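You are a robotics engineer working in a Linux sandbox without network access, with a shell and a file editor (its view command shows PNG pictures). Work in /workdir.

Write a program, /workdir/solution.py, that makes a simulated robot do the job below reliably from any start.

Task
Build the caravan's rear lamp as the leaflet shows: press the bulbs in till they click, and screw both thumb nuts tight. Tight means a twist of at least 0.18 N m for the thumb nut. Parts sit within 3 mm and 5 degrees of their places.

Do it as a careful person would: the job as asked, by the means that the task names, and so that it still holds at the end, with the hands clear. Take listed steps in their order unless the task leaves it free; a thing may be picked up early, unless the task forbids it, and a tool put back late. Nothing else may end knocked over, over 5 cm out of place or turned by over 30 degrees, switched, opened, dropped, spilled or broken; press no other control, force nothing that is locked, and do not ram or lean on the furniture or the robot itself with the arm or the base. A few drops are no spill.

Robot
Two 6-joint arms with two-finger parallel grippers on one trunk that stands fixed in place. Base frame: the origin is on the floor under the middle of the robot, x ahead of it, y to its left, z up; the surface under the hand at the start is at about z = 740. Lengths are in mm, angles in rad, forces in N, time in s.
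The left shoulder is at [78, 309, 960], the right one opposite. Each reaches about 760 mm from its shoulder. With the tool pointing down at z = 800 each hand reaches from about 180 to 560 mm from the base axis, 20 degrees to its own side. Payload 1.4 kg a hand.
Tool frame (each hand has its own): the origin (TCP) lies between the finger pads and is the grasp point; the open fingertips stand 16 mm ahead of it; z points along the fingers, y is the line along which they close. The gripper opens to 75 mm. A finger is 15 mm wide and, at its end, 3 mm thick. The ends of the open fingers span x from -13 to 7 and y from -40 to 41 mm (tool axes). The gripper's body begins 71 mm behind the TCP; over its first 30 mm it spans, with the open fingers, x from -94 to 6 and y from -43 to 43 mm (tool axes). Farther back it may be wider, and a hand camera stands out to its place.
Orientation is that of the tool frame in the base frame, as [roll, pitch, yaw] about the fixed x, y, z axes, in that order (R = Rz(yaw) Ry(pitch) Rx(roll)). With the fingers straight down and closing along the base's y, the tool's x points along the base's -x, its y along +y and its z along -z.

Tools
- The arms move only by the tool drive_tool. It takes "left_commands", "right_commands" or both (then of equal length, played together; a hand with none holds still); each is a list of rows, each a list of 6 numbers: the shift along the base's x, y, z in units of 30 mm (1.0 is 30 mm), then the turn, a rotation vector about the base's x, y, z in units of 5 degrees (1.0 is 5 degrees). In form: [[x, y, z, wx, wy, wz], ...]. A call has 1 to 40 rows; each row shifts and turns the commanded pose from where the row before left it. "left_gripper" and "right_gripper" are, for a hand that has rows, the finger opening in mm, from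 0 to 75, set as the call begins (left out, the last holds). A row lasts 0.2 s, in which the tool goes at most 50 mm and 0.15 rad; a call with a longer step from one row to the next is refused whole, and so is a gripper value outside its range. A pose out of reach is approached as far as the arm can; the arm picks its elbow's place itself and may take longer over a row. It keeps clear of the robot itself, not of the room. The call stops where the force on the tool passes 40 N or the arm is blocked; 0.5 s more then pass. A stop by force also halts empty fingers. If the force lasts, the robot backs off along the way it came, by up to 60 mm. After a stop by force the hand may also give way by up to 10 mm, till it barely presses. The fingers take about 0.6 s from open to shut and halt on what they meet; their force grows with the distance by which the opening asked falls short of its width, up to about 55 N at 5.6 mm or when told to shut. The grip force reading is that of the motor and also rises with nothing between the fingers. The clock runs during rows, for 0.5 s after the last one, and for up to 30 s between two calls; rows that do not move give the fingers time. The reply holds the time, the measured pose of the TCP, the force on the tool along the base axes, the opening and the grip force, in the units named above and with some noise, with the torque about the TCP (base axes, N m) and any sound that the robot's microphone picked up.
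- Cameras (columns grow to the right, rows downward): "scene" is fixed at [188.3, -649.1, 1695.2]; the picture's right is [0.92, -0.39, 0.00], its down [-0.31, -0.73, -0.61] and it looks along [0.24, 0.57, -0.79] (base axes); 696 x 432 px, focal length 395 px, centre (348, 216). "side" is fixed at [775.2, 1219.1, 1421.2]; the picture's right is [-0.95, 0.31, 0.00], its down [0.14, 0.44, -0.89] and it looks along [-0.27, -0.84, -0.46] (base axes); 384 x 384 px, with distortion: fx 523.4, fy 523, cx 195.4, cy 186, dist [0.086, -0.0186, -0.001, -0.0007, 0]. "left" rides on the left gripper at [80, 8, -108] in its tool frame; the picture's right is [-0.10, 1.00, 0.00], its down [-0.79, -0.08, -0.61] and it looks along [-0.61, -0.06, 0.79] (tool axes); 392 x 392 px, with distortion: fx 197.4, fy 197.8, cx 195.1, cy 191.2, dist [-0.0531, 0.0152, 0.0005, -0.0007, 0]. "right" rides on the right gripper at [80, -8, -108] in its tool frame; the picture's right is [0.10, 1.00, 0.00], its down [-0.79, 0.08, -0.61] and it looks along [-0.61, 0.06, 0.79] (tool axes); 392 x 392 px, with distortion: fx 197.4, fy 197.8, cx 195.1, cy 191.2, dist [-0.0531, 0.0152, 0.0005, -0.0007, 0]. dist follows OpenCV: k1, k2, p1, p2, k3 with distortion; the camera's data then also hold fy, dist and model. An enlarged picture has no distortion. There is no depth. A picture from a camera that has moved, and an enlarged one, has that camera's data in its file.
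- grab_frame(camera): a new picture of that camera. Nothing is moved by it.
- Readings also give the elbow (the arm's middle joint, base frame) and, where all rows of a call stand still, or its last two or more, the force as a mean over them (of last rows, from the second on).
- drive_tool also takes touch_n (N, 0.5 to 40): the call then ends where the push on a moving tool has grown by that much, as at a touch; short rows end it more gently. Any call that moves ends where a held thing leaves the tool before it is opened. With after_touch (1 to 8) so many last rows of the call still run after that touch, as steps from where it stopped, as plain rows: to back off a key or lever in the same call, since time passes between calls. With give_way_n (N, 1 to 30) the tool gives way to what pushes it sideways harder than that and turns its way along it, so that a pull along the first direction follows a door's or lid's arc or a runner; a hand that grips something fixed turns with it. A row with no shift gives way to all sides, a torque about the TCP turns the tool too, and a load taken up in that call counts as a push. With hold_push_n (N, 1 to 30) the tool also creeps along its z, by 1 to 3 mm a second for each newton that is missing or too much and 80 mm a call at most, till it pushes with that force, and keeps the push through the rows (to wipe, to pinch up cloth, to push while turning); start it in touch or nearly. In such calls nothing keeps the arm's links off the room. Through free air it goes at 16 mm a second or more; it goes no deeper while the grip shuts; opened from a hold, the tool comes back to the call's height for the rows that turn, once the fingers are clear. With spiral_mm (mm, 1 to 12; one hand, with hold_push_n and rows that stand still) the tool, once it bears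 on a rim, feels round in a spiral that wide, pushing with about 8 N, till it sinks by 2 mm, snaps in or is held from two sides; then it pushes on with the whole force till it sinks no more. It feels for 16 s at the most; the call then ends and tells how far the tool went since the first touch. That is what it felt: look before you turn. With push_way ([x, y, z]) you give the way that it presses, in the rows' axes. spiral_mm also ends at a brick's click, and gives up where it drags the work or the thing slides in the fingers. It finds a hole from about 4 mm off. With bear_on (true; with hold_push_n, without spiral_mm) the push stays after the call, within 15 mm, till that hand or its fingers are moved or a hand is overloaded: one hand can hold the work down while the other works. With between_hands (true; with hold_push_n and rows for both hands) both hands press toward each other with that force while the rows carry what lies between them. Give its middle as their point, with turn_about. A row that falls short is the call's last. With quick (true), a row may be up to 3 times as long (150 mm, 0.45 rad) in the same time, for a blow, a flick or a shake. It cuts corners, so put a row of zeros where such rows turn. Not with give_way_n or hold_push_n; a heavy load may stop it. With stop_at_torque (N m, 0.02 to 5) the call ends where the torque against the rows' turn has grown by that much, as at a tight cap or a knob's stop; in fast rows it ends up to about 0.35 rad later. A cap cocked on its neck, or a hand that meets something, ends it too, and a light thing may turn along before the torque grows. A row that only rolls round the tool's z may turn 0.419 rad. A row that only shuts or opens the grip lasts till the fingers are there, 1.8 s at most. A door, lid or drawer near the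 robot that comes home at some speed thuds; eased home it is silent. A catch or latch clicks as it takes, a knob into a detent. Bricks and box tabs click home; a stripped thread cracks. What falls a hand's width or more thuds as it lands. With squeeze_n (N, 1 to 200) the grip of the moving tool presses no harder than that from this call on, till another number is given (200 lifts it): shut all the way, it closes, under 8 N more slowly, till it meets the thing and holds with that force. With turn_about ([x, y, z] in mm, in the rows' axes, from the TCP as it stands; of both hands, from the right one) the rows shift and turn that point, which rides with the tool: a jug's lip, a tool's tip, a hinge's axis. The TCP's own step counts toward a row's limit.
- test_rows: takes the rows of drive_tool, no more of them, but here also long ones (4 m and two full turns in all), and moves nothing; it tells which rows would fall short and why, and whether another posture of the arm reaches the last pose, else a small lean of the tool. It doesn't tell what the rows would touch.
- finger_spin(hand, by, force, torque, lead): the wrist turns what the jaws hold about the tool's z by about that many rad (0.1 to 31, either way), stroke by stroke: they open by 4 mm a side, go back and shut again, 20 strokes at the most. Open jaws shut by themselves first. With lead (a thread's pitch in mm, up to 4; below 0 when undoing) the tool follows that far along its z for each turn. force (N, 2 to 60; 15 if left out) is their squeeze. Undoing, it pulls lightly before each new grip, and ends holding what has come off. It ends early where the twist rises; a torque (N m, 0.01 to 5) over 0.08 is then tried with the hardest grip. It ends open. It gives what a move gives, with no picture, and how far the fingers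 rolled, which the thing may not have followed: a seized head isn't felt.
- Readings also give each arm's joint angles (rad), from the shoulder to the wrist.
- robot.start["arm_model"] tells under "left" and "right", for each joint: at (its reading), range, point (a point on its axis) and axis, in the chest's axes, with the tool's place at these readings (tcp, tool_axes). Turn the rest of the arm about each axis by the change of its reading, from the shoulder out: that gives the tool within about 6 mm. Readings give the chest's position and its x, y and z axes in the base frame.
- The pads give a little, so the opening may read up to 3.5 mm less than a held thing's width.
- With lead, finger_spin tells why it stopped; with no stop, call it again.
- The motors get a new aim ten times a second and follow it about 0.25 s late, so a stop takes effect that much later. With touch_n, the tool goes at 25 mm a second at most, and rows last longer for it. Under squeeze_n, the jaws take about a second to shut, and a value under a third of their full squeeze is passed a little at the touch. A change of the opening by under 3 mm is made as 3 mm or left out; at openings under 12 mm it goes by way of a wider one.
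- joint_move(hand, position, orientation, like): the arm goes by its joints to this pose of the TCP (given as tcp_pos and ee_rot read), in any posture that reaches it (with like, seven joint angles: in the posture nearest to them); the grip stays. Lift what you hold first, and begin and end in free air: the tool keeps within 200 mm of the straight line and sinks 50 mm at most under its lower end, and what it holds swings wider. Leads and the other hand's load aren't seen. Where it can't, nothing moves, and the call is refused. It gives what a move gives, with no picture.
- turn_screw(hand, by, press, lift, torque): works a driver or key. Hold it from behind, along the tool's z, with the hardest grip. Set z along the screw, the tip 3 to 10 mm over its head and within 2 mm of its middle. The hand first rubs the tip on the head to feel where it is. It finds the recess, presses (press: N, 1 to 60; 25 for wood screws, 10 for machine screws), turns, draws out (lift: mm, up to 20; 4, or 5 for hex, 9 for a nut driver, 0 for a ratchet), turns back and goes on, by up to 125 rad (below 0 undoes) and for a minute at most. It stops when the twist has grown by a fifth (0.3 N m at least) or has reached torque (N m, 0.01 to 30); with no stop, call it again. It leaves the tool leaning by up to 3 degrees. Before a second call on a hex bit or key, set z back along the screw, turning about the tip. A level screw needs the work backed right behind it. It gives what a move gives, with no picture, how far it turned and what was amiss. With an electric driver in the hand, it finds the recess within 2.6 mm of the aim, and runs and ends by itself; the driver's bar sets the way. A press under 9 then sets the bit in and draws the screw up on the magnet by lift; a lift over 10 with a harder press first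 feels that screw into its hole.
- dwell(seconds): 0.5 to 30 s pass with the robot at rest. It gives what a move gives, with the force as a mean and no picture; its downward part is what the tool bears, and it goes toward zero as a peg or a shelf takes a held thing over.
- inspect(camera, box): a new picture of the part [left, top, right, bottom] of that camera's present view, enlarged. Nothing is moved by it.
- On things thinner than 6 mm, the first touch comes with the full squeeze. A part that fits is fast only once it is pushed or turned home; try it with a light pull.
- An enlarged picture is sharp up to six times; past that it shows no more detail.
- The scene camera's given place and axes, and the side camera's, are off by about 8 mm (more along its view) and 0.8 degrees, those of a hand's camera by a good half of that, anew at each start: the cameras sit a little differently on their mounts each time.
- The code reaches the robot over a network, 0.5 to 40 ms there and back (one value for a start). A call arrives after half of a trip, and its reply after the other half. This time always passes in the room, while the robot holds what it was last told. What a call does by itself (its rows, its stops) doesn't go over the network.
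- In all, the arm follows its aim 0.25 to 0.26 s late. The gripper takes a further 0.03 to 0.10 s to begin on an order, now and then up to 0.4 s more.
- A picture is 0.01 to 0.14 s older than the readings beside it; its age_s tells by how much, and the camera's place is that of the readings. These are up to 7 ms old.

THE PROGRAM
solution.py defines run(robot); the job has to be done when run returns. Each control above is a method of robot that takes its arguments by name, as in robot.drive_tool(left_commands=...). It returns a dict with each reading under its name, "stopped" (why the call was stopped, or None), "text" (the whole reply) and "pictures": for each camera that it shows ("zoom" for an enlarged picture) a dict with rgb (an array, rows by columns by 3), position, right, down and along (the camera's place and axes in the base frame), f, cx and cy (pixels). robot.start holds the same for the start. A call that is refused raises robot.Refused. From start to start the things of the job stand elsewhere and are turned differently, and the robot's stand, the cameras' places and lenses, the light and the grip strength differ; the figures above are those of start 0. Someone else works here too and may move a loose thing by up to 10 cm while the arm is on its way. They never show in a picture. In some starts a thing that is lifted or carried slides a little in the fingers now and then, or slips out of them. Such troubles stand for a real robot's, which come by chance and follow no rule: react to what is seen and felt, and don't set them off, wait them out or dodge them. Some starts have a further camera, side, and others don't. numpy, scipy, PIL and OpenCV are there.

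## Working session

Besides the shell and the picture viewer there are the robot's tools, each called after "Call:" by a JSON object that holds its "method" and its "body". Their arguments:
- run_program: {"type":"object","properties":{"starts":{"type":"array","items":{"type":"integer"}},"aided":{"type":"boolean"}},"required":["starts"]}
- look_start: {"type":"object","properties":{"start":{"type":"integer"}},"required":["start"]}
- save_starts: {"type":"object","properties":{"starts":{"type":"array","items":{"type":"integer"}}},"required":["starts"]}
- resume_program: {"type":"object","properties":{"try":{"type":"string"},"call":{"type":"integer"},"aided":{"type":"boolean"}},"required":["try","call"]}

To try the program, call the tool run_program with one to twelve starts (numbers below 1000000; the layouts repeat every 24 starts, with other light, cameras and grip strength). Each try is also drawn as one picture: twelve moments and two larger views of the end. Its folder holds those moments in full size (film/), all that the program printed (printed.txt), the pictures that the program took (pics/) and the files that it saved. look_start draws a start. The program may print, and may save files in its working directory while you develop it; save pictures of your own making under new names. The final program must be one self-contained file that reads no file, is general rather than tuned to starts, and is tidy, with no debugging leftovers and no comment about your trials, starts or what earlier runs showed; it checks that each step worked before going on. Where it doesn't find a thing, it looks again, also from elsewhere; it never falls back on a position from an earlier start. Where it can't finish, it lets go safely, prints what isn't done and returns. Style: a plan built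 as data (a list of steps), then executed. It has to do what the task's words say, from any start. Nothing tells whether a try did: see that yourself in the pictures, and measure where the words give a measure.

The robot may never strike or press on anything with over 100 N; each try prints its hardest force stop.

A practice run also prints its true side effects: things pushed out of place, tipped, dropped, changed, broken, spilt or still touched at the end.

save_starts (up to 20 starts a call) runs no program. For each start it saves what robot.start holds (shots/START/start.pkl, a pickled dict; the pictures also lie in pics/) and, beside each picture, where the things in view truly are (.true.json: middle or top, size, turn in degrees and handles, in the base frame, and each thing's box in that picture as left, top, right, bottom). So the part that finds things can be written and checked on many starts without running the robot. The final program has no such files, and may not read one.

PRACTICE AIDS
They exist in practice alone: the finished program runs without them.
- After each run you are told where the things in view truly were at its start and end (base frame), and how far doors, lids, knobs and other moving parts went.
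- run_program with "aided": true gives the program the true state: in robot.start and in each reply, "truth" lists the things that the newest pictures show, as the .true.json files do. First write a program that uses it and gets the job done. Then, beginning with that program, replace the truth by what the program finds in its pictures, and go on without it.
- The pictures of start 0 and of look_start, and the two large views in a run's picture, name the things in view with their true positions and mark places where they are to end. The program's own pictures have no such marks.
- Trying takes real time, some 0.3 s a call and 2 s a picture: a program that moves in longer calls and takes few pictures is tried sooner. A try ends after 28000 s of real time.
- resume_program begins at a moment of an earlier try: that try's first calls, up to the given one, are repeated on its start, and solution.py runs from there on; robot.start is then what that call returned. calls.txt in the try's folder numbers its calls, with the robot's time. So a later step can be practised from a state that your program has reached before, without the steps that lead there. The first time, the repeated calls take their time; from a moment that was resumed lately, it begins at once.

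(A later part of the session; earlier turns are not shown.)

```bash
cd /workdir && cat src/i_bench.py src/j_hands.py
```

```text
# ---------------------------------------------------------------- the bench: what is where, and getting about

PARK = (-35, 8)
SURVEY = ((40, 24), (45, 4), (5, 24), (5, 4), (-30, 24), PARK)      # swing toward the middle and lean (degrees)
FURTHER = ((60, -12), (25, -12), (22, 14), (20, 40), (-12, 40), (-12, -12), (-55, -8), (-55, 20))


def posture(hand, swing, lean):
    return np.array([SIDE[hand] * swing * DEG, 0.25, 1.45, np.pi - lean * DEG - 1.7, 0, 0])


class Bench:
    def __init__(self, robot):
        self.robot, self.calibration = robot, Calibration(robot)
        self.arms = list(self.calibration.arms.values())
        self.lamp = Thing(BASE, self.calibration.lamp(), fitted=True)
        self.things = [self.lamp, STAND, UNSEEN]
        self.out = None                      # the arm that is away from its parking place

    def others(self, *but):
        held = [arm.load for arm in self.arms]
        return [thing for thing in self.things if thing not in held and thing not in but]

    def clicked(self):
        """Whether a click has been heard since the last part was brought to the lamp."""
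        return any(arm.clicked for arm in self.arms)

    # -- moving

    def room(self, arm, poses):
        """How far hand and load stay from everything at these poses of the tool."""
        points = hand_points(arm.hand, arm.value("opening"))
        if arm.load:
            points = np.vstack([points, moved(arm.hold, outside(arm.load.kind))])
        return np.minimum(clearance(poses, points, self.others()), headroom(poses, points))

    def travel(self, arm, T, opening=None):
        """Go to T through free air, the other arm parked."""
        if self.out not in (None, arm):
            self.park(self.out)
        self.out = arm
        ends = np.array([arm.tool(), T])
        at_ends, routes = self.room(arm, ends), []
        plenty = 45 if arm.load and arm.load.kind is FRAME else 30
        for rise, fall in ((0, 0), (50, 0), (0, 50), (50, 50), (110, 50), (50, 110), (110, 110), (180, 110), (180, 180)):
            stops = [arm.joints(arm.above(P, up) if up else P) for P, up in zip(ends[[0, 0, 1, 1]], (0, rise, fall, 0))]
            way = arm.tool(np.vstack([np.linspace(a, b, 30) for a, b in zip(stops, stops[1:])]))
            swing = norm((way[:, None] - ends)[..., :3, :] * [100, 100, 100, 1], axis=(2, 3))
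            need = np.minimum((at_ends - 3 + swing / 4).min(1), plenty)
            routes.append(((self.room(arm, way) - need).min(), stops))
            if routes[-1][0] >= 0:
                break
        stops = max(routes, key=lambda route: route[0])[1]
        note("travel", len(routes), max(route[0] for route in routes), at_ends)
        arm.sweep([np.clip(q, LOW, HIGH) for q in stops[1:]], grip=opening)

    def park(self, arm):
        self.out = arm
        self.travel(arm, arm.tool(posture(arm.hand, *PARK)), None if arm.load else 75)
        self.out = None

    def viewpoints(self, arm, targets, ahead, number):
        """Free poses, as unlike as can be, that have one of the targets this far ahead of the fingers."""
        n, draw = 3000, RANDOM.uniform
        P = targets[RANDOM.integers(len(targets), size=n)]
        way = P - waist(arm.hand)
        R = (leaning(np.arctan2(way[:, 1], way[:, 0]), draw(-15, 45, n) * DEG)
             @ turn(0, draw(-40, 40, n) * DEG) @ turn(2, draw(-100, 100, n) * DEG))
        offset = np.c_[draw(-0.1, 0.5, n), draw(-0.2, 0.2, n), np.ones(n)] * draw(*ahead, (n, 1))
        T = pose(P - (R @ offset[..., None])[..., 0], R)
        T = T[arm.slack(T) > 0.1]
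        T = T[self.room(arm, T) >= 40]
        Q, chosen = arm.joints(T) * [1, 1, 1, 1, 1, 0.5], [0]
        while len(chosen) < min(number, len(T)):
            chosen.append(np.min([norm(Q - Q[k], axis=1) for k in chosen], 0).argmax())
        return T[chosen[:len(T)]]

    # -- looking

    def shoot(self, arm):
        arm.rest()
        w, h = arm.frame.size
        return Shot(arm, [arm.picture([left, 0, left + 0.55 * w, 0.55 * h]) for left in (0, 0.45 * w)])

    def screens(self, arm, *but):
        """All that may stand before the arm's camera."""
        eye = inv(arm.camera())
        bodies = arm.screens() + [b for thing in self.others(*but) for b in placed(thing.kind.shape, eye @ thing.T)]
        if arm.load and arm.load not in but:
            bodies += placed(arm.load.kind.shape, inv(arm.lens()) @ arm.hold)
        return bodies

    def sight_lamp(self, arm, spans=((-185, 0), (0, 185)), guess=None):
        """Measure the lamp from where the arm is and learn from it. Returns its pose as seen, or None."""
        arm.rest()
        T, H, scatter = self.calibration.linear(arm, self.calibration.state)
        doubt = 4 * (H @ self.calibration.cover @ H.T + scatter)
        if guess is not None:
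            T, doubt = inv(arm.camera()) @ guess, spread(2, 2, 10, 15)
        screens = self.screens(arm, self.lamp)
        if np.trace(doubt[3:, 3:]) > 60:
            T = seek([arm.picture()], LAMP, T, doubt, screens, 0.8, 30).T
        views = [arm.close_up(moved(T, [[x, y, DECK] for x in (-50, 50) for y in span]), 5) for span in spans]
        found = fit(views, LAMP, T, doubt + spread(0.3, 0.3, 1, 1), screens, 8)
        note("lamp", arm.hand, found.share, found.count, (arm.camera() @ found.T)[:3, 3] - self.lamp.T[:3, 3], show=(views, LAMP, found.T, screens))
        if found.share < 0.7 or found.count < 80:
            return None
        self.calibration.learn(arm, found.T, found.info)
        shift = self.calibration.lamp() @ inv(self.lamp.T)
        for thing in self.things:
            if thing.fitted:
                thing.T = shift @ thing.T
        return arm.camera() @ found.T

    def calibrate(self):
        """Find the lamp, and from many sights of it the errors of both arms."""
        for arm in self.arms:
            arm.sweep([posture(arm.hand, *PARK)], grip=75)
        for arm in self.arms:
            sights = 0
            for swing, lean in SURVEY[:4] + ((25, 30), (55, 20)):
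                arm.sweep([posture(arm.hand, swing, lean)])
                if sights:
                    sights += self.sight_lamp(arm) is not None
                    if sights == 3:
                        break
                    continue
                for _, guess in itertools.islice(likely_places([self.shoot(arm)], BASE, [], np.arange(-20, 21, 2) * DEG), 2):
                    if arm is self.arms[0]:
                        self.calibration.state[:3] = *guess[:2, 3], yaw_of(guess)
                    sights = int(self.sight_lamp(arm, guess=guess) is not None)
                    if sights:
                        break
            if not sights:
                raise Trouble(f"the {arm.hand} camera does not find the lamp's base")
            self.out = arm
            for T in self.viewpoints(arm, moved(self.lamp.T, [[0, y, DECK] for y in SOCKETS]), (110, 220), 9):
                self.travel(arm, T)
                self.sight_lamp(arm)
            self.park(arm)

    def survey(self):
        """Find all loose things anew; while some are missing, look from other places too."""
        shots, kept = [], [thing for thing in self.things if thing.fitted or thing.kind in (STAND.kind, LEAFLET)]
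        for postures, least in ((SURVEY, 0.35), (FURTHER, 0.2)):
            for arm, (swing, lean) in itertools.product(self.arms, postures):
                self.travel(arm, arm.tool(posture(arm.hand, swing, lean)), 75)
                shots.append(self.shoot(arm))
            self.things = list(kept)
            find_things(shots, self.things, least)
            note("survey", [k.name for k in LOOSE if count(k, self.things) < k.number], shots=shots)
            if all(count(kind, self.things) == kind.number for kind in LOOSE):
                break

    def look_at(self, arm, thing):
        """Measure a thing on the table from close by, and how it lies. Returns whether it is there."""
        kind = thing.kind
        arm.rest()
        view = arm.close_up(moved(inv(arm.camera()) @ thing.T, outside(kind)), 30 if kind.righter else 18)
        shot = Shot(arm, [view], self.screens(arm))
        found = measure(shot, thing, self.others(thing))
        note("look", kind.name, found and (ways_to_lie(kind).index(found[0]), found[1][:3, 3] - thing.T[:3, 3]),
             show=([view], kind.shape, inv(shot.camera) @ (found[1] if found else thing.T), self.screens(arm, thing)),
             raw=(shot, ways_to_lie(kind).index(kind), thing.T))
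        if found:
            thing.kind, thing.T = found
        return bool(found)

    def look_at_load(self, arm, fresh=False):
        """Measure how the load sits in the fingers; unless the grip is fresh, only a clear change counts."""
        kind, eye = arm.load.kind, inv(arm.lens())
        view = arm.close_up(moved(eye @ arm.hold, outside(kind)), 18)
        screens, play = self.screens(arm, arm.load), np.diag(np.square([0.7 * DEG, 2 * DEG, 0.7 * DEG, 1, 0.5, 1]))
        slides = [pose(-arm.tool()[2, :3] * [way, 0, way]) for way in (0, 4, 8, 12, 16)]
        slides += [pose([0, 0, 8], turn(1, angle * DEG)) @ pose([0, 0, -8]) for angle in (-24, -12, 12, 24)]
        still, *slid = (fit([view], kind.outline, eye @ slide @ arm.hold, carried(2 * play, slide @ arm.hold), screens, 12)
                        for slide in slides)
        best = max(slid, key=lambda found: found.share)
        if best.share > max(0.7, still.share + 0.22) and norm((best.T - still.T)[:3, 3]) > 4.5:
            note("SLID", best.share, still.share, log(arm.lens() @ best.T @ inv(arm.hold))[3:])
            arm.hold, fresh = arm.lens() @ best.T, True
        guess, doubt = eye @ arm.hold, carried(play, arm.hold)
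        same = fit([view], kind.shape, guess, doubt * 1e-4, screens, 3)
        found = seek([view], kind.shape, guess, doubt, screens, 0.7, 5)
        note("load", kind.name, found.share, found.count, log(arm.lens() @ found.T @ inv(arm.hold)) / [DEG, DEG, DEG, 1, 1, 1], same.share, still.share, show=([view], kind.shape, found.T, screens), raw=(view, guess, found.T, arm.hold, arm.tool(), screens))
        if found.share > max(0.4, 0 if fresh else same.share + 0.15):
            arm.hold = arm.lens() @ found.T

    def in_place(self, arm, thing, proud=0.0):
        """Whether a part is seen in its place on the lamp, or up to proud above it: from here, or else from elsewhere."""
        for T in (None, *self.viewpoints(arm, thing.T[None, :3, 3], (90, 150), 3)):
            if T is not None:
                self.travel(arm, T)
            arm.rest()
            C = inv(arm.camera()) @ thing.T
            view, screens = arm.close_up(moved(C, outside(thing.kind))), self.screens(arm, thing)
            found = max((fit([view], thing.kind.outline, C @ pose([0, 0, up]), spread(0.7, 1.5, 1, 2), screens, 12)
                         for up in (0, 3, 6)), key=lambda found: found.share)
            off = log(inv(C) @ found.T)
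            note("placed", thing.kind.name, found.share, found.count, off[3:], show=([view], thing.kind.outline, found.T, screens))
            if found.share > 0.55 and found.count > 25 and norm(off[3:5]) < 3 and -3.5 < off[5] < proud + 4:
                return True
        return False


# ---------------------------------------------------------------- taking, setting down and fitting

NUT_OPENING = 43
TIGHT = 0.40         # N m as read: the 0.18 asked for, the joints' friction and a margin


def reach_round(arm, T):
    """Bring the open fingers down round a part. Returns whether they got there."""
    arm.line(raised(T, 2), step=8)
    arm.settle(T)
    miss = moved(arm.tool(), FINGERTIPS) - moved(T, FINGERTIPS)
    note("reached", miss)
    return miss[2] < 4 and norm(miss) < 6


def slip_over(bench, arm, thing, take):
    """The same for fingers that barely span the part, with tries to either side."""
    for aside in (0, 1, -1, 2, -2):
        arm.poise(raised(thing.T @ take, 9), FINGERTIPS, 7)
        if not aside and not bench.look_at(arm, thing):
            break
        T = thing.T @ take
        miss = arm.land(T, FINGERTIPS, 9, 0, aside * T[:3, 1])
        note("SLIP OVER", aside, miss)
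        if miss[2] < 4:
            return True
        arm.relax()
        arm.line(raised(T, 20), step=6)
    return False


def pick(bench, thing, move):
    """Take the thing. Returns False, with the thing's place corrected, if it lies too far from where it was thought."""
    arm, grip, kind, thought = move.arm, move.grip, thing.kind, thing.T
    hover = arm.above(thought @ move.take, 60)
    bench.travel(arm, hover, grip.opening)
    if not bench.look_at(arm, thing):
        raise Trouble(f"the {thing.kind.name} is not where it was")
    if thing.kind is not kind:
        return False
    spins = thing.T @ grip.spins if kind.period != 360 else thing.T[None]
    thing.T = spins[norm(spins - thought, axis=(1, 2)).argmin()]
    change = log(inv(thought) @ thing.T)
    if norm(change[3:]) > 7 or norm(change[:3]) > 7 * DEG:
        return False
    T = thing.T @ move.take
    arm.line(arm.above(T, 30))
    snug = grip.fits and grip.opening - grip.most < 3
    if not (slip_over(bench, arm, thing, move.take) if snug else reach_round(arm, T)):
        arm.relax()
        arm.line(arm.above(T, 40), step=8)
        return False
    T = thing.T @ move.take
    arm.grip(0, squeeze_n=grip.squeeze)
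    note("gripped", arm.value("opening"), arm.value("grip_force"))
    if not grip.least < arm.value("opening") < grip.most:
        raise Trouble(f"the fingers closed to {arm.value('opening')} mm on the {thing.kind.name}")
    error = log(inv(T) @ arm.tool())
    arm.load, arm.grasp, arm.hold = thing, grip, inv(move.take @ exp(error * [0, 1, 0, 1, 0, 1]))
    arm.line(raised(T, 20), step=8)
    arm.line(arm.above(T, 60))
    bench.look_at_load(arm, fresh=True)
    return True


def withdraw(arm, opening):
    """Stop pushing, open the fingers and lift them clear."""
    arm.relax()
    T = arm.tool()
    if arm.load:
        arm.load.T, arm.load = T @ arm.hold, None
    arm.grip(opening)
    arm.line(raised(T, 22), step=6)
    arm.line(arm.above(T, 65))


def tool_for(arm, place, put):
    """The tool pose that brings the load, as it really sits, to the place; spun like the planned pose put."""
    spin = yaw_of(put @ arm.hold)
    if arm.load.kind in (FRAME, *LENSES):
        spin = np.round(spin / np.pi) * np.pi
    return place @ pose(R=turn(2, spin)) @ inv(arm.hold)


def set_down(bench, move):
    arm, thing = move.arm, move.arm.load
    bench.travel(arm, arm.above(tool_for(arm, move.place, move.put), 40))
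    bench.look_at_load(arm)
    T = tool_for(arm, move.place, move.put)
    arm.line(raised(T, 8), step=8)
    miss = arm.lower(T, (0, 0, 0), 0, 1.5)
    note("set down", miss)
    if norm(miss) > 15:
        raise Trouble(f"the {thing.kind.name} does not come down on the table")
    withdraw(arm, move.grip.opening)
    thing.T = move.place
    if move.rights:
        thing.kind = thing.kind.righter


def shove_nearer(bench, things):
    """Shove one of the things toward an arm. Returns whether there was a way to."""
    for thing, arm in itertools.product(things, bench.arms):
        for seen in (False, True):
            merit, T, shift = shove_stroke(arm, thing, bench.things)
            if merit < 0:
                break
            bench.travel(arm, arm.above(T, 35 if seen else 70), 75)
            if seen:
                note("shove", thing.T[:3, 3], merit, arm.joints(T), shift[:3, 3])
                arm.line(raised(T, 12), step=8)
                arm.settle(raised(T, 2))
                arm.line(shift @ T, step=4)
                note("shoved", (arm.tool() - shift @ T)[:3, 3])
                arm.line(between(shift @ T, T, 0.15), step=4)
                arm.line(arm.above(arm.tool(), 70))
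                thing.T = pose(shift[:3, 3] * (1 - 7 / SHOVE)) @ thing.T
            if not bench.look_at(arm, thing):
                raise Trouble(f"the {thing.kind.name} is not where it was")
        else:
            return True
    return False


def fetch(bench, things, goal, lift):
    """Get one of the things into a grip that can fit it at the goal, by way of other places on the table if need be."""
    for _ in range(14):
        plans = itertools.chain(((thing, next_move(bench.arms, thing, goal, bench.things, lift)) for thing in things),
                                ((thing, first_hold(bench.arms, thing, bench.things)) for thing in things))
        thing, move = next((plan for plan in plans if plan[1]), (None, None))
        if move is None:
            if shove_nearer(bench, things):
                continue
            break
        things = [thing]
        note("move", thing.kind.name, thing.T[:3, 3], move.merit, move.arm.hand, move.place is goal, move.grip.opening,
             np.degrees(np.arccos(-(thing.T @ move.take)[2, 2])), move.place is not None and np.degrees(np.arccos(-(move.place @ move.put)[2, 2])))
        if pick(bench, thing, move):
            if move.place is goal:
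                return move
            set_down(bench, spare_place(move.arm, bench.others()) if move.place is None else move)
    raise Trouble("no part is found that can be taken to its place")


def get_past(bench, move, step, rim):
    """Bring the load down past an edge this high over its seat; where it catches, lift it and try a little aside."""
    arm, lamp, y = move.arm, bench.lamp.T, step.seat[1, 3]
    low = max(rim - 13, step.short)
    for across, along in ((0, 0), (0, 1.2), (0, -1.2), (1, 0), (-1, 0), (0, 2.4), (0, -2.4)):
        bench.look_at_load(arm)
        foot = arm.hold[:3, 3]
        arm.poise(raised(tool_for(arm, lamp @ step.seat, move.put), rim), foot, 7)
        seen = bench.sight_lamp(arm, ((y - 70, y + 70), (-185, 185)))
        lamp = bench.lamp.T if seen is None else seen
        T = tool_for(arm, lamp @ step.seat, move.put)
        miss = arm.land(raised(T, low), foot, rim - low, 3.0, across * T[:3, 1] + along * np.cross(UP, T[:3, 1]))
        if miss[2] < 4 and rim == step.rims[-1] and low > step.short:
            miss = arm.lower(raised(T, step.short), foot, 0, 3.0)
        note("INSERT", int((across, along) != (0, 0)), miss, rim, arm.value("force"), (arm.commanded() - arm.motors()) * 1e3)
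        if miss[2] < 2.5 and norm(miss[:2]) < 5:
            return True
        arm.relax()
        arm.line(raised(T, min(step.lift, rim + 12)), step=6)
    return False


def insert(bench, move, step):
    """Put the load into its seat on the lamp."""
    arm = move.arm
    T = tool_for(arm, bench.lamp.T @ step.seat, move.put)
    bench.travel(arm, arm.above(T, step.lift + 18))
    arm.line(raised(T, step.lift), step=8)
    if not all(get_past(bench, move, step, rim) for rim in step.rims):
        arm.line(raised(T, step.lift), step=6)
        raise Trouble(f"the {arm.load.kind.name} does not go into its seat")


def press_home(arm, T, foot):
    """Press harder and harder, as far as the joints allow, till a click is heard."""
    for force in range(6, 37, 3):
        q = arm.bearing(T, force, foot)
        if abs(q - arm.joints(T)).max() > 0.2 or arm.drive([q] * 2, may_stop=True) or arm.clicked:
            break
    note("pushed", force, moved(arm.tool(), foot) - moved(T, foot), arm.value("force"), arm.reply.get("heard"))


def press_from_above(bench, bulb):
    """Take a bulb that stands in its socket with upright fingers and press it home."""
    options = [(arm, *rate(arm, UPRIGHT, bulb.T, bench.others(bulb), 25)) for arm in bench.arms]
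    arm, merit, tools = max(options, key=lambda option: option[1].max())
    T = bulb.T @ tools[merit.argmax()]
    bench.travel(arm, arm.above(T, 45), UPRIGHT.opening)
    arm.line(arm.above(T, 25))
    if reach_round(arm, T):
        arm.grip(0, squeeze_n=UPRIGHT.squeeze)
        press_home(arm, arm.tool(), moved(inv(T), bulb.T[:3, 3]))
    withdraw(arm, min(arm.value("opening") + 10, UPRIGHT.opening))


def strokes(bench, nut):
    """The arm and the tool poses, clockwise round the stud, of the longest stroke that there is room for."""
    spins, best = pose(R=turn(2, np.arange(0, -720, -4) * DEG)), (0, None, None)
    for arm, lean in itertools.product(bench.arms, range(10, 31, 4)):
        tools = nut.T @ spins @ middle(0, 14) @ pose(R=leaning(0, lean * DEG)) @ pose([2, 0, -9])
        free = (arm.slack(raised(tools, 6)) > 0.06) & (abs(arm.joints(tools)[:, 5]) < 1.7)
        free[free] = clearance(tools[free], hand_points(arm.hand, NUT_OPENING), bench.others(nut)) > 5
        for able, run in itertools.groupby(range(len(free)), free.__getitem__):
            run = list(run)
            if able and len(run) - lean / 2 + 5 > best[0]:
                best = len(run) - lean / 2 + 5, arm, tools[run]
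    if best[0] < 3:
        raise Trouble("no hand has room to turn the thumb nut")
    note("strokes", best[1].hand, len(best[2]) * 4, np.degrees(np.arccos(-best[2][0, 2, 2])))
    return best[1:]


def twist(arm, tools, force=0.0, **options):
    """Lead the tool through these poses. Returns whether it was stopped."""
    q = arm.joints(tools)
    push = [arm.bearing(T, force, FINGERTIPS) for T in tools[1:]]
    return arm.drive(push + LAG * np.tanh(np.diff(q, axis=0) / 0.002), **options)


def screw_down(bench, nut):
    """Turn the nut stroke by stroke, in small steps wherever it resists, till the twist read is enough.

    Returns the arm that did it."""
    arm, tools = strokes(bench, nut)
    at, last, torques = len(tools) // 2, len(tools) - 1, [0.0]
    bench.travel(arm, arm.above(tools[at], 45), NUT_OPENING)
    arm.line(arm.above(tools[at], 22))
    if not reach_round(arm, tools[at]):
        raise Trouble("the fingers do not get round the thumb nut")
    for _ in range(10 * 90 // last + 2):
        twist(arm, tools[np.linspace(at, 0, at // 4 + 2).astype(int)], quick=True)
        arm.grip(0, squeeze_n=45)
        if abs(arm.value("opening") - 27) > 3:
            raise Trouble(f"the fingers closed to {arm.value('opening')} mm on the thumb nut")
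        at, checking = 0, 0
        while at < last:
            if checking or max(torques[-2:]) > 0.2:
                twist(arm, tools[at:at + 2])
                at, checking = at + 1, max(checking - 1, 0)
            elif twist(arm, tools[np.linspace(at, last, (last - at) // 2 + 2).astype(int)], 1.5, stop_at_torque=0.22, may_stop=True):
                at, checking = max(at, norm((tools - arm.tool())[:, :3, :3], axis=(1, 2)).argmin()), 2
            else:
                at = last
            torques.append(arm.value("ft_torque")[2])
            if not checking and min(torques[-2:]) > 0.8 * TIGHT and np.mean(torques[-2:]) > TIGHT:
                note("TIGHT", torques[-10:])
                withdraw(arm, NUT_OPENING)
                return arm
        note("stroke", len(torques), torques[-3:], arm.value("force"), arm.value("opening"), (arm.tool() - tools[at])[:3, 3], arm.reply.get("heard"))
        arm.relax()
        arm.grip(NUT_OPENING)
    raise Trouble("the thumb nut turns without getting tight")
```

```bash
cd /workdir && cat src/k_job.py src/d_arm.py; cat /tmp/t7.py
```

```text
# ---------------------------------------------------------------- the job


@dataclass
class Step:
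    words: str
    action: object
    kind: Kind = None
    seat: np.ndarray = None      # the part's place on the lamp
    lift: float = 0.0            # how high over its seat the part is free of the rest
    rims: tuple = ()             # how high over its seat it may catch on edges
    short: float = 0.0           # how far short of its seat it may come to rest before it is fastened


def find_lamp(bench, step):
    bench.calibrate()


def find_parts(bench, step):
    bench.survey()


def put_on(bench, step):
    if count(step.kind, bench.things) < step.kind.number:       # a part that left the fingers may stand in the seat
        part = Thing(step.kind, bench.lamp.T @ step.seat, fitted=True)
        bench.things.append(part)
        if bench.in_place(bench.out or bench.arms[0], part, step.short):
            return
        bench.things.remove(part)
    loose = [thing for thing in bench.things if thing.kind.name == step.kind.name and not thing.fitted]
    move = fetch(bench, sorted(loose, key=lambda thing: -thing.T[1, 3]), bench.lamp.T @ step.seat, step.lift)
    arm, part = move.arm, move.arm.load
    for hand in bench.arms:
        hand.clicked = False
    insert(bench, move, step)
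    withdraw(arm, min(arm.value("opening") + 17, 75))
    part.T = bench.lamp.T @ step.seat
    part.fitted = bench.in_place(arm, part, step.short)
    if not part.fitted:
        raise Trouble(f"the {part.kind.name} is not seen in its place")


def part_of(bench, step):
    fitted = [thing for thing in bench.things if thing.kind is step.kind and thing.fitted]
    return min(fitted, key=lambda thing: norm(thing.T - bench.lamp.T @ step.seat))


def click_in(bench, step):
    if not bench.clicked():
        press_from_above(bench, part_of(bench, step))
    if not bench.clicked():
        raise Trouble("the bulb does not click")


def tighten(bench, step):
    nut = part_of(bench, step)
    if not bench.in_place(screw_down(bench, nut), nut):
        raise Trouble("the thumb nut is stiff but has not run down")


def look_over(bench, step):
    for thing in bench.things:
        if thing.kind in (*LENSES, FRAME) and not bench.in_place(bench.out or bench.arms[0], thing):
            raise Trouble(f"the {thing.kind.name} is no longer seen in its place")


def across(y, z):
    return pose([0, y, z], turn(2, np.pi / 2))


PLAN = [
    Step("lamp found", find_lamp),
    Step("parts found", find_parts),
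    *(Step(f"reflector {i} over its socket", put_on, REFLECTOR, pose([0, y, PAD_TOP]), lift=25, rims=(13,))
      for i, y in enumerate(SOCKETS, 1)),
    *(step for i, y in enumerate(SOCKETS, 1) for step in (
        Step(f"bulb {i} in its socket", put_on, BULB, pose([0, y, PAD_TOP]), lift=28, rims=(13,), short=6),
        Step(f"bulb {i} clicked home", click_in, BULB, pose([0, y, PAD_TOP])))),
    *(Step(f"{kind.name} over bulb {i}", put_on, kind, across(y, DECK), lift=66, rims=(27,))
      for i, (y, kind) in enumerate(zip(SOCKETS, (ORANGE, RED, WHITE, RED)), 1)),
    Step("frame over the lenses", put_on, FRAME, across(0, 24), lift=64, rims=(54, 26)),
    *(step for i, y in enumerate(STUDS, 1) for step in (
        Step(f"thumb nut {i} on its stud", put_on, NUT, pose([0, y, 36]), lift=26, rims=(14,), short=6),
        Step(f"thumb nut {i} tight", tighten, NUT, pose([0, y, 36])))),
    Step("lamp looked over", look_over),
]


def clear_hands(bench):
    """Put down whatever is held and park the arm."""
    arm = bench.out
    if arm is None:
        return
    if arm.load:
        arm.relax()
        arm.line(arm.above(arm.tool(), 20), step=6)
        set_down(bench, spare_place(arm, bench.others()))
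    elif bench.room(arm, arm.tool()[None])[0] < 20:
        withdraw(arm, arm.value("opening") + 15 * (arm.value("opening") > 4))
    bench.park(arm)


def attempt(bench, step, tries):
    """Do a step; after a trouble, free the hands, look the table over and try again. Returns whether it was done."""
    for tried in range(tries):
        try:
            if tried:
                clear_hands(bench)
                if step.kind:
                    bench.survey()
                    note("CHECK", bench, PLAN.index(step))
            step.action(bench, step)
            return True
        except (Trouble, bench.robot.Refused, ValueError) as trouble:
            print(f"{step.words}: {trouble}")
            note("TROUBLE", step.words, trouble)
    return False


def work(bench, steps):
    """Do the steps in order till one fails. Returns those that are not done."""
    for done, step in enumerate(steps):
        if not attempt(bench, step, 6 if step.kind else 2):
            return steps[done:]
        note("CHECK", bench, PLAN.index(step) + 1)
    return []


def run(robot):
    bench = Bench(robot)
    undone = work(bench, PLAN)
    last = Step("hands clear", lambda bench, step: clear_hands(bench))
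    if not attempt(bench, last, 3):
        undone.append(last)
    print("Not done: " + "; ".join(step.words for step in undone) if undone else "The lamp is built.")
# ---------------------------------------------------------------- the arms

STICK = np.array([5, 15, -15, 12, 8, 8]) * 1e-3     # lag at which a joint breaks free (rad)
LAG = np.array([4, 12.5, 9, 6, 6.5, 6.5]) * 1e-3    # and by which it trails once it moves
STIFF = np.array([80, 80, 80, 15, 10, 10]) * 1e3    # N mm for each rad that a joint is held from its command
SHOULDER = np.eye(6)[1]
ENCODER = np.array([0.7, 0.6, 0.6, 1.2, 1.2, 0.8]) * 1e-3


def camera_of(picture):
    u, _, vt = np.linalg.svd(np.array([picture["right"], picture["down"], picture["along"]], float).T)
    return pose(picture["position"], u @ vt)


def reading_of(reply, hand):
    roll, pitch, yaw = reply[hand + "_ee_rot"]
    return pose(reply[hand + "_tcp_pos"], turn(2, yaw) @ turn(1, pitch) @ turn(0, roll))


def weight_torque(q):
    """Roughly what the arm's own weight puts on shoulder, elbow and pitch (N m)."""
    q = np.moveaxis(np.asarray(q), -1, 0)
    pitch = 1.7 * np.sin(q[1] + q[2] + q[3])
    elbow = pitch + 5.1 * np.sin(q[1] + q[2] - CRANK)
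    return np.stack([elbow + 8.5 * np.sin(q[1]), elbow, pitch], -1)


class Arm:
    """One arm. Poses are true ones; Calibration finds its errors: zeros, camera, sag, play and footing."""

    DOUBT = np.r_[np.array([1.5, 1, 1.2, 3, 2.5, 5]) * DEG, [0.45 * DEG] * 3, 4, 4, 7,
                  np.array([0.02, 0.04, 0.1, 0.04, 0.5, 0.8, 0.1]) * DEG, 3, 3, 2]
    USUAL = np.r_[np.zeros(12), np.array([0.05, 0.02, 0.33, 0.09]) * DEG, np.zeros(6)]

    def __init__(self, robot, hand, errors):
        self.robot, self.hand, self.errors = robot, hand, errors
        self.reply = robot.start
        self.command = reading_of(self.reply, hand)
        self.mount = inv(self.command) @ camera_of(robot.start["pictures"][hand])
        self.frame = View(robot.start["pictures"][hand])
        self.play, self.rested, self.bias = 0.0, None, np.zeros(6)
        self.clicked = False
        self.load, self.grasp, self.hold = None, None, None      # the thing held, its grip, its pose in the tool's frame

    def value(self, name):
        return self.reply[f"{self.hand}_{name}"]

    def motors(self):
        return inverse(self.hand, reading_of(self.reply, self.hand))

    def offsets(self, q, errors=None):
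        e = self.errors if errors is None else errors
        sag = weight_torque(q) * e[12:15]
        return e[:6] + np.concatenate([np.full_like(sag[..., :1], -e[15] * self.play), sag, 0 * sag[..., :2]], -1)

    def tool(self, q=None, errors=None):
        q = self.motors() if q is None else q
        return self.footing(errors) @ forward(self.hand, q + self.offsets(q, errors))

    def footing(self, errors=None):
        hub = pose(waist(self.hand))
        return hub @ exp((self.errors if errors is None else errors)[16:22]) @ inv(hub)

    def lens(self, errors=None):
        """The camera in the tool's frame."""
        return self.mount @ exp((self.errors if errors is None else errors)[6:12])

    def joints(self, T):
        """Motor angles that bring the tool to T."""
        q = inverse(self.hand, inv(self.footing()) @ T)
        return q - self.offsets(q - self.offsets(q))

    def slack(self, T):
        """How far the joints stay from their ends at T (rad); below zero it is out of reach."""
        q = self.joints(T)
        return np.minimum(q - LOW, HIGH - q).min(-1)

    def take(self, reply):
        before = self.motors()[0]
        self.reply = reply
        self.clicked |= any(sound in str(reply.get("heard")) for sound in ("snap", "click"))
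        self.play = np.clip(self.play + (self.motors()[0] - before) / 0.003, -1, 1)
        if reply["stopped"]:
            self.command = reading_of(reply, self.hand)
        if self.load and (self.value("opening") < self.grasp.least or "left the tool" in str(reply["stopped"])):
            lost, self.load = self.load, None
            raise Trouble(f"the {lost.kind.name} has slipped out of the fingers")
        return reply

    def drive(self, angles, grip=None, may_stop=False, **options):
        """Lead the command through these motor angles, one set a row. Returns whether it was stopped."""
        path = [self.command]
        for T in forward(self.hand, np.clip(np.array(angles) + self.bias, LOW - [0, 0, STRETCH, 0, 0, 0], HIGH)):
            A, way = path[-1], log(inv(path[-1]) @ T)
            n = int(max(norm(way[:3]) / 0.14, norm(way[3:]) / 48)) + 1
            path += [between(A, T, i / n) for i in range(1, n)] + [T]
        for first in range(1, len(path), 40):
            rows = []
            for T in path[first:first + 40]:
                twist = log(pose(R=T[:3, :3] @ self.command[:3, :3].T))[:3]
                rows.append([*((T[:3, 3] - self.command[:3, 3]) / 30).tolist(), *(twist / (5 * DEG)).tolist()])
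                self.command = T
            call = {self.hand + "_commands": rows, **options}
            if grip is not None:
                call[self.hand + "_gripper"] = float(np.clip(grip, 0, 75))
            if self.take(self.robot.drive_tool(**call))["stopped"]:
                if not may_stop:
                    raise Trouble(self.reply["stopped"])
                return True
        return False

    def commanded(self):
        return inverse(self.hand, self.command) - self.bias

    def sweep(self, waypoints, step=40.0, **options):
        """Go through these motor angles, evenly in the joints."""
        path, a = [], self.commanded()
        for b in waypoints:
            fine = forward(self.hand, np.linspace(a, b, 21))
            pace = max(np.max(abs(log(inv(A) @ B)) / ([0.085] * 3 + [step * 0.7] * 3)) for A, B in zip(fine, fine[1:]))
            path += list(np.linspace(a, b, int(20 * pace) + 2)[1:])
            a = b
        return self.drive(path, **options)

    def straight(self, q, T, step):
        """Commands for a straight way from the motor angles q to T, each joint ahead by what it trails."""
        A, B = forward(self.hand, q), forward(self.hand, self.joints(T))
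        way = log(inv(A) @ B)
        n = int(max(norm(way[:3]) / 0.1, norm(way[3:]) / step)) + 1
        q = inverse(self.hand, np.array([between(A, B, i / n) for i in range(n + 1)]))
        return q[1:] + LAG * np.tanh(np.diff(q, axis=0) * n / 0.005)

    def line(self, T, step=15.0, **options):
        return self.drive(self.straight(self.motors(), T, step), **options)

    def shake(self, q, which=np.ones(6), gain=0.0):
        """Swing these joints' commands about q ever less, so that they come to rest near it in spite of sticking.

        A nearly straight elbow, whose torque would be read as a large force, stays as it is; its neighbours make up for it."""
        if q[2] < LOW[2]:
            which, q = which * [1, 1, 0, 1, 1, 1], q + (q - self.motors())[2] * np.array([0, 0.5, 0, 0.5, 0, 0])
        swing = np.array([1.5 * (1 - i / 8) * (-1) ** i for i in range(9)])
        self.drive(q + swing[:, None] * STICK * which)
        self.bias = np.clip(self.bias + gain * which * np.clip(q - self.motors(), -0.008, 0.008), -0.012, 0.012)

    def settle(self, T):
        """In free air, bring the tool to rest close to T."""
        for _ in range(4):
            self.shake(self.joints(T), gain=0.25)
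            note("settle", (self.tool() - T)[:3, 3], self.motors()[2], (self.joints(T) - self.motors()) * 1e3)
            if norm((self.tool() - T)[:3, 3] * [1, 1, 0.6]) < 1.3:
                break

    def levers(self, q, point):
        """How a point of the tool moves with each joint."""
        return slopes(lambda a: moved(self.tool(a), point), q)

    def poise(self, T, point, height):
        """Come to rest this high over T, on the arc along which the shoulder alone would take the tool there."""
        q = self.joints(T)
        q += SHOULDER * height / self.levers(q, point)[2, 1]
        self.line(raised(self.tool(q), 2))
        self.shake(q, gain=0.25)

    def aim(self, target, point, within=0.45, tries=8):
        """Trim the wrist till the shoulder alone, going down, would bring a point of the tool to the target."""
        for attempt in range(tries):
            q, way = self.motors(), target - moved(self.tool(), point)
            levers = self.levers(q, point)
            change = np.r_[0, 0, 0, np.linalg.solve(levers[:, [1, 3, 4]], way)[1:], 0]
            misses = abs(change) * norm(levers - np.outer(levers[:, 1], levers[2] / levers[2, 1]), axis=0)
            which = misses > 0.6 * within
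            height = -way[2] + levers[2] @ change
            note("aim", attempt, misses[3:5], -way[2])
            if height < 2.5:
                self.drive([q + SHOULDER * ((5 - height) / levers[2, 1] - LAG * (1 + attempt / 3))] * 2)
            elif norm(misses) < within:
                break
            else:
                self.shake(q + change * which, which, 0.25)

    def above(self, T, height):
        """T raised, and drawn in toward the arm as far as reach demands."""
        inward = (waist(self.hand) - T[:3, 3]) * [1, 1, 0]
        options = pose(np.outer(np.arange(0, 100, 4), inward / norm(inward)) + height * UP) @ T
        return options[np.minimum(self.slack(options), 0.08).argmax()]

    def grip(self, opening, **options):
        return self.drive([self.commanded()] * 2, opening, **options)

    def rest(self):
        """Let the arm come to a stand, unless it has just done so."""
        if self.rested is not self.reply:
            self.drive([self.commanded()])
            self.rested = self.reply

    def bearing(self, T, force, point):
        """The command with which the tool, held up at T, bears straight down on a point of it with this force."""
        q = self.joints(T)
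        return q - force * self.levers(q, point)[2] / STIFF

    def lower(self, T, point, first, force):
        """Bring the tool down to T, the first millimetres by the shoulder alone, and bear on it there.

        Returns how far the point of the tool stays from its place."""
        q = self.motors()
        dropped = q - SHOULDER * first / self.levers(q, point)[2, 1]
        start = np.linspace(q, dropped, 3) + SHOULDER * LAG
        way = self.straight(dropped, T, 4)
        push = self.bearing(T, force, point) - self.joints(T)
        self.drive([*start, *way, *(way[-1] + np.linspace(0.5, 1, 2)[:, None] * push)])
        return moved(self.tool(), point) - moved(T, point)

    def land(self, T, point, rim, force, aside):
        """From the poised pose, go down to T past an edge rim above it, aiming this far aside of the true way."""
        target = moved(T, point) + rim * UP + aside
        self.aim(target, point)
        return self.lower(T, point, (moved(self.tool(), point) - target)[2] + 2, force)

    def relax(self):
        """Command the pose that the tool has, so that it no longer pushes."""
        self.take(self.robot.joint_move(hand=self.hand, position=self.value("tcp_pos"), orientation=self.value("ee_rot"),
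                                        like=self.value("joint angles")))
        self.command = reading_of(self.reply, self.hand)

    def camera(self):
        return self.tool() @ self.lens()

    def picture(self, box=None, finest=np.inf):
        box = [0, 0, *self.frame.size] if box is None else box
        reply = self.robot.inspect(camera=self.hand, box=[int(v) for v in box])
        return View(reply["pictures"]["zoom"], finest)

    def close_up(self, X, margin=15):
        """An enlarged picture round the points X, given in the camera's frame."""
        X = np.c_[X[:, :2], np.maximum(X[:, 2], 20)]
        p, size = self.frame.pixels(X), self.frame.size
        pad = margin * self.frame.f / X[:, 2].min()
        low, high = np.clip(p.min(0) - pad, 0, size), np.clip(p.max(0) + pad, 0, size)
        side = int(np.clip((high - low).max(), 66, size.min()))
        corner = np.clip((low + high - side) // 2, 0, size - side)
        return self.picture([*corner, *(corner + side)], 3 * X[:, 2].mean())

    def screens(self):
        """The gripper as it stands before its own camera."""
        return placed(gripper(self.value("opening")), inv(self.lens()))


class Calibration:
    """A Kalman filter over the lamp's place and both arms' errors, fed by pictures of the lamp."""

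    def __init__(self, robot):
        n = len(Arm.DOUBT)
        self.state = np.r_[0, 0, 0, Arm.USUAL, Arm.USUAL]
        self.cover = np.diag(np.r_[100, 100, 0.3, Arm.DOUBT, Arm.DOUBT] ** 2)
        self.slices = {hand: slice(3 + i * n, 3 + (i + 1) * n) for i, hand in enumerate(SIDE)}
        self.arms = {hand: Arm(robot, hand, self.state[part]) for hand, part in self.slices.items()}

    def lamp(self):
        return on_table(*self.state[:3])

    def expect(self, arm, state, q):
        errors = state[self.slices[arm.hand]]
        return inv(arm.tool(q, errors) @ arm.lens(errors)) @ on_table(*state[:3])

    def linear(self, arm, state):
        """The lamp as expected in the arm's camera, its slopes by the state, and the readings' scatter."""
        q = arm.motors()
        T = self.expect(arm, state, q)
        H = slopes(lambda s: log(inv(T) @ self.expect(arm, s, q)), state)
        G = slopes(lambda a: log(inv(T) @ self.expect(arm, state, a)), q) * ENCODER
        return T, H, G @ G.T + spread(0.02, 0.02, 0.1, 0.1)

    def learn(self, arm, seen, info):
        """Take in the lamp's pose as seen by the arm's camera."""
        state = self.state.copy()
        for _ in range(3):
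            T, H, scatter = self.linear(arm, state)
            gain = self.cover @ H.T @ inv(H @ self.cover @ H.T + scatter + inv(info + 1e-6 * np.eye(6)))
            state = self.state + gain @ (log(inv(T) @ seen) + H @ (state - self.state))
        self.state[:] = state
        self.cover = self.cover - gain @ H @ self.cover


exec(open('/workdir/dev/st.py').read())
b=state('053_start38',282); arm=b.arms[0]
t=[t for t in b.things if t.kind is REFLECTOR and not t.fitted][0]; t.T=on_table(762.7,-418.7)
m=first_hold(b.arms,t,b.things); name,(view,guess,found,hold,tool,screens)=pickle.load(open('/workdir/runs/053_start38/o/0309_load.pkl','rb'))
arm.load,arm.grasp,arm.hold=t,m.grip,hold
print(m.merit,(t.T@m.take)[:3,3], hold[:3,3],(tool@hold)[:3,2])
for i in range(3):
    s=spare_place(arm,b.others()); print(s.merit,s.place[:3,3])
```

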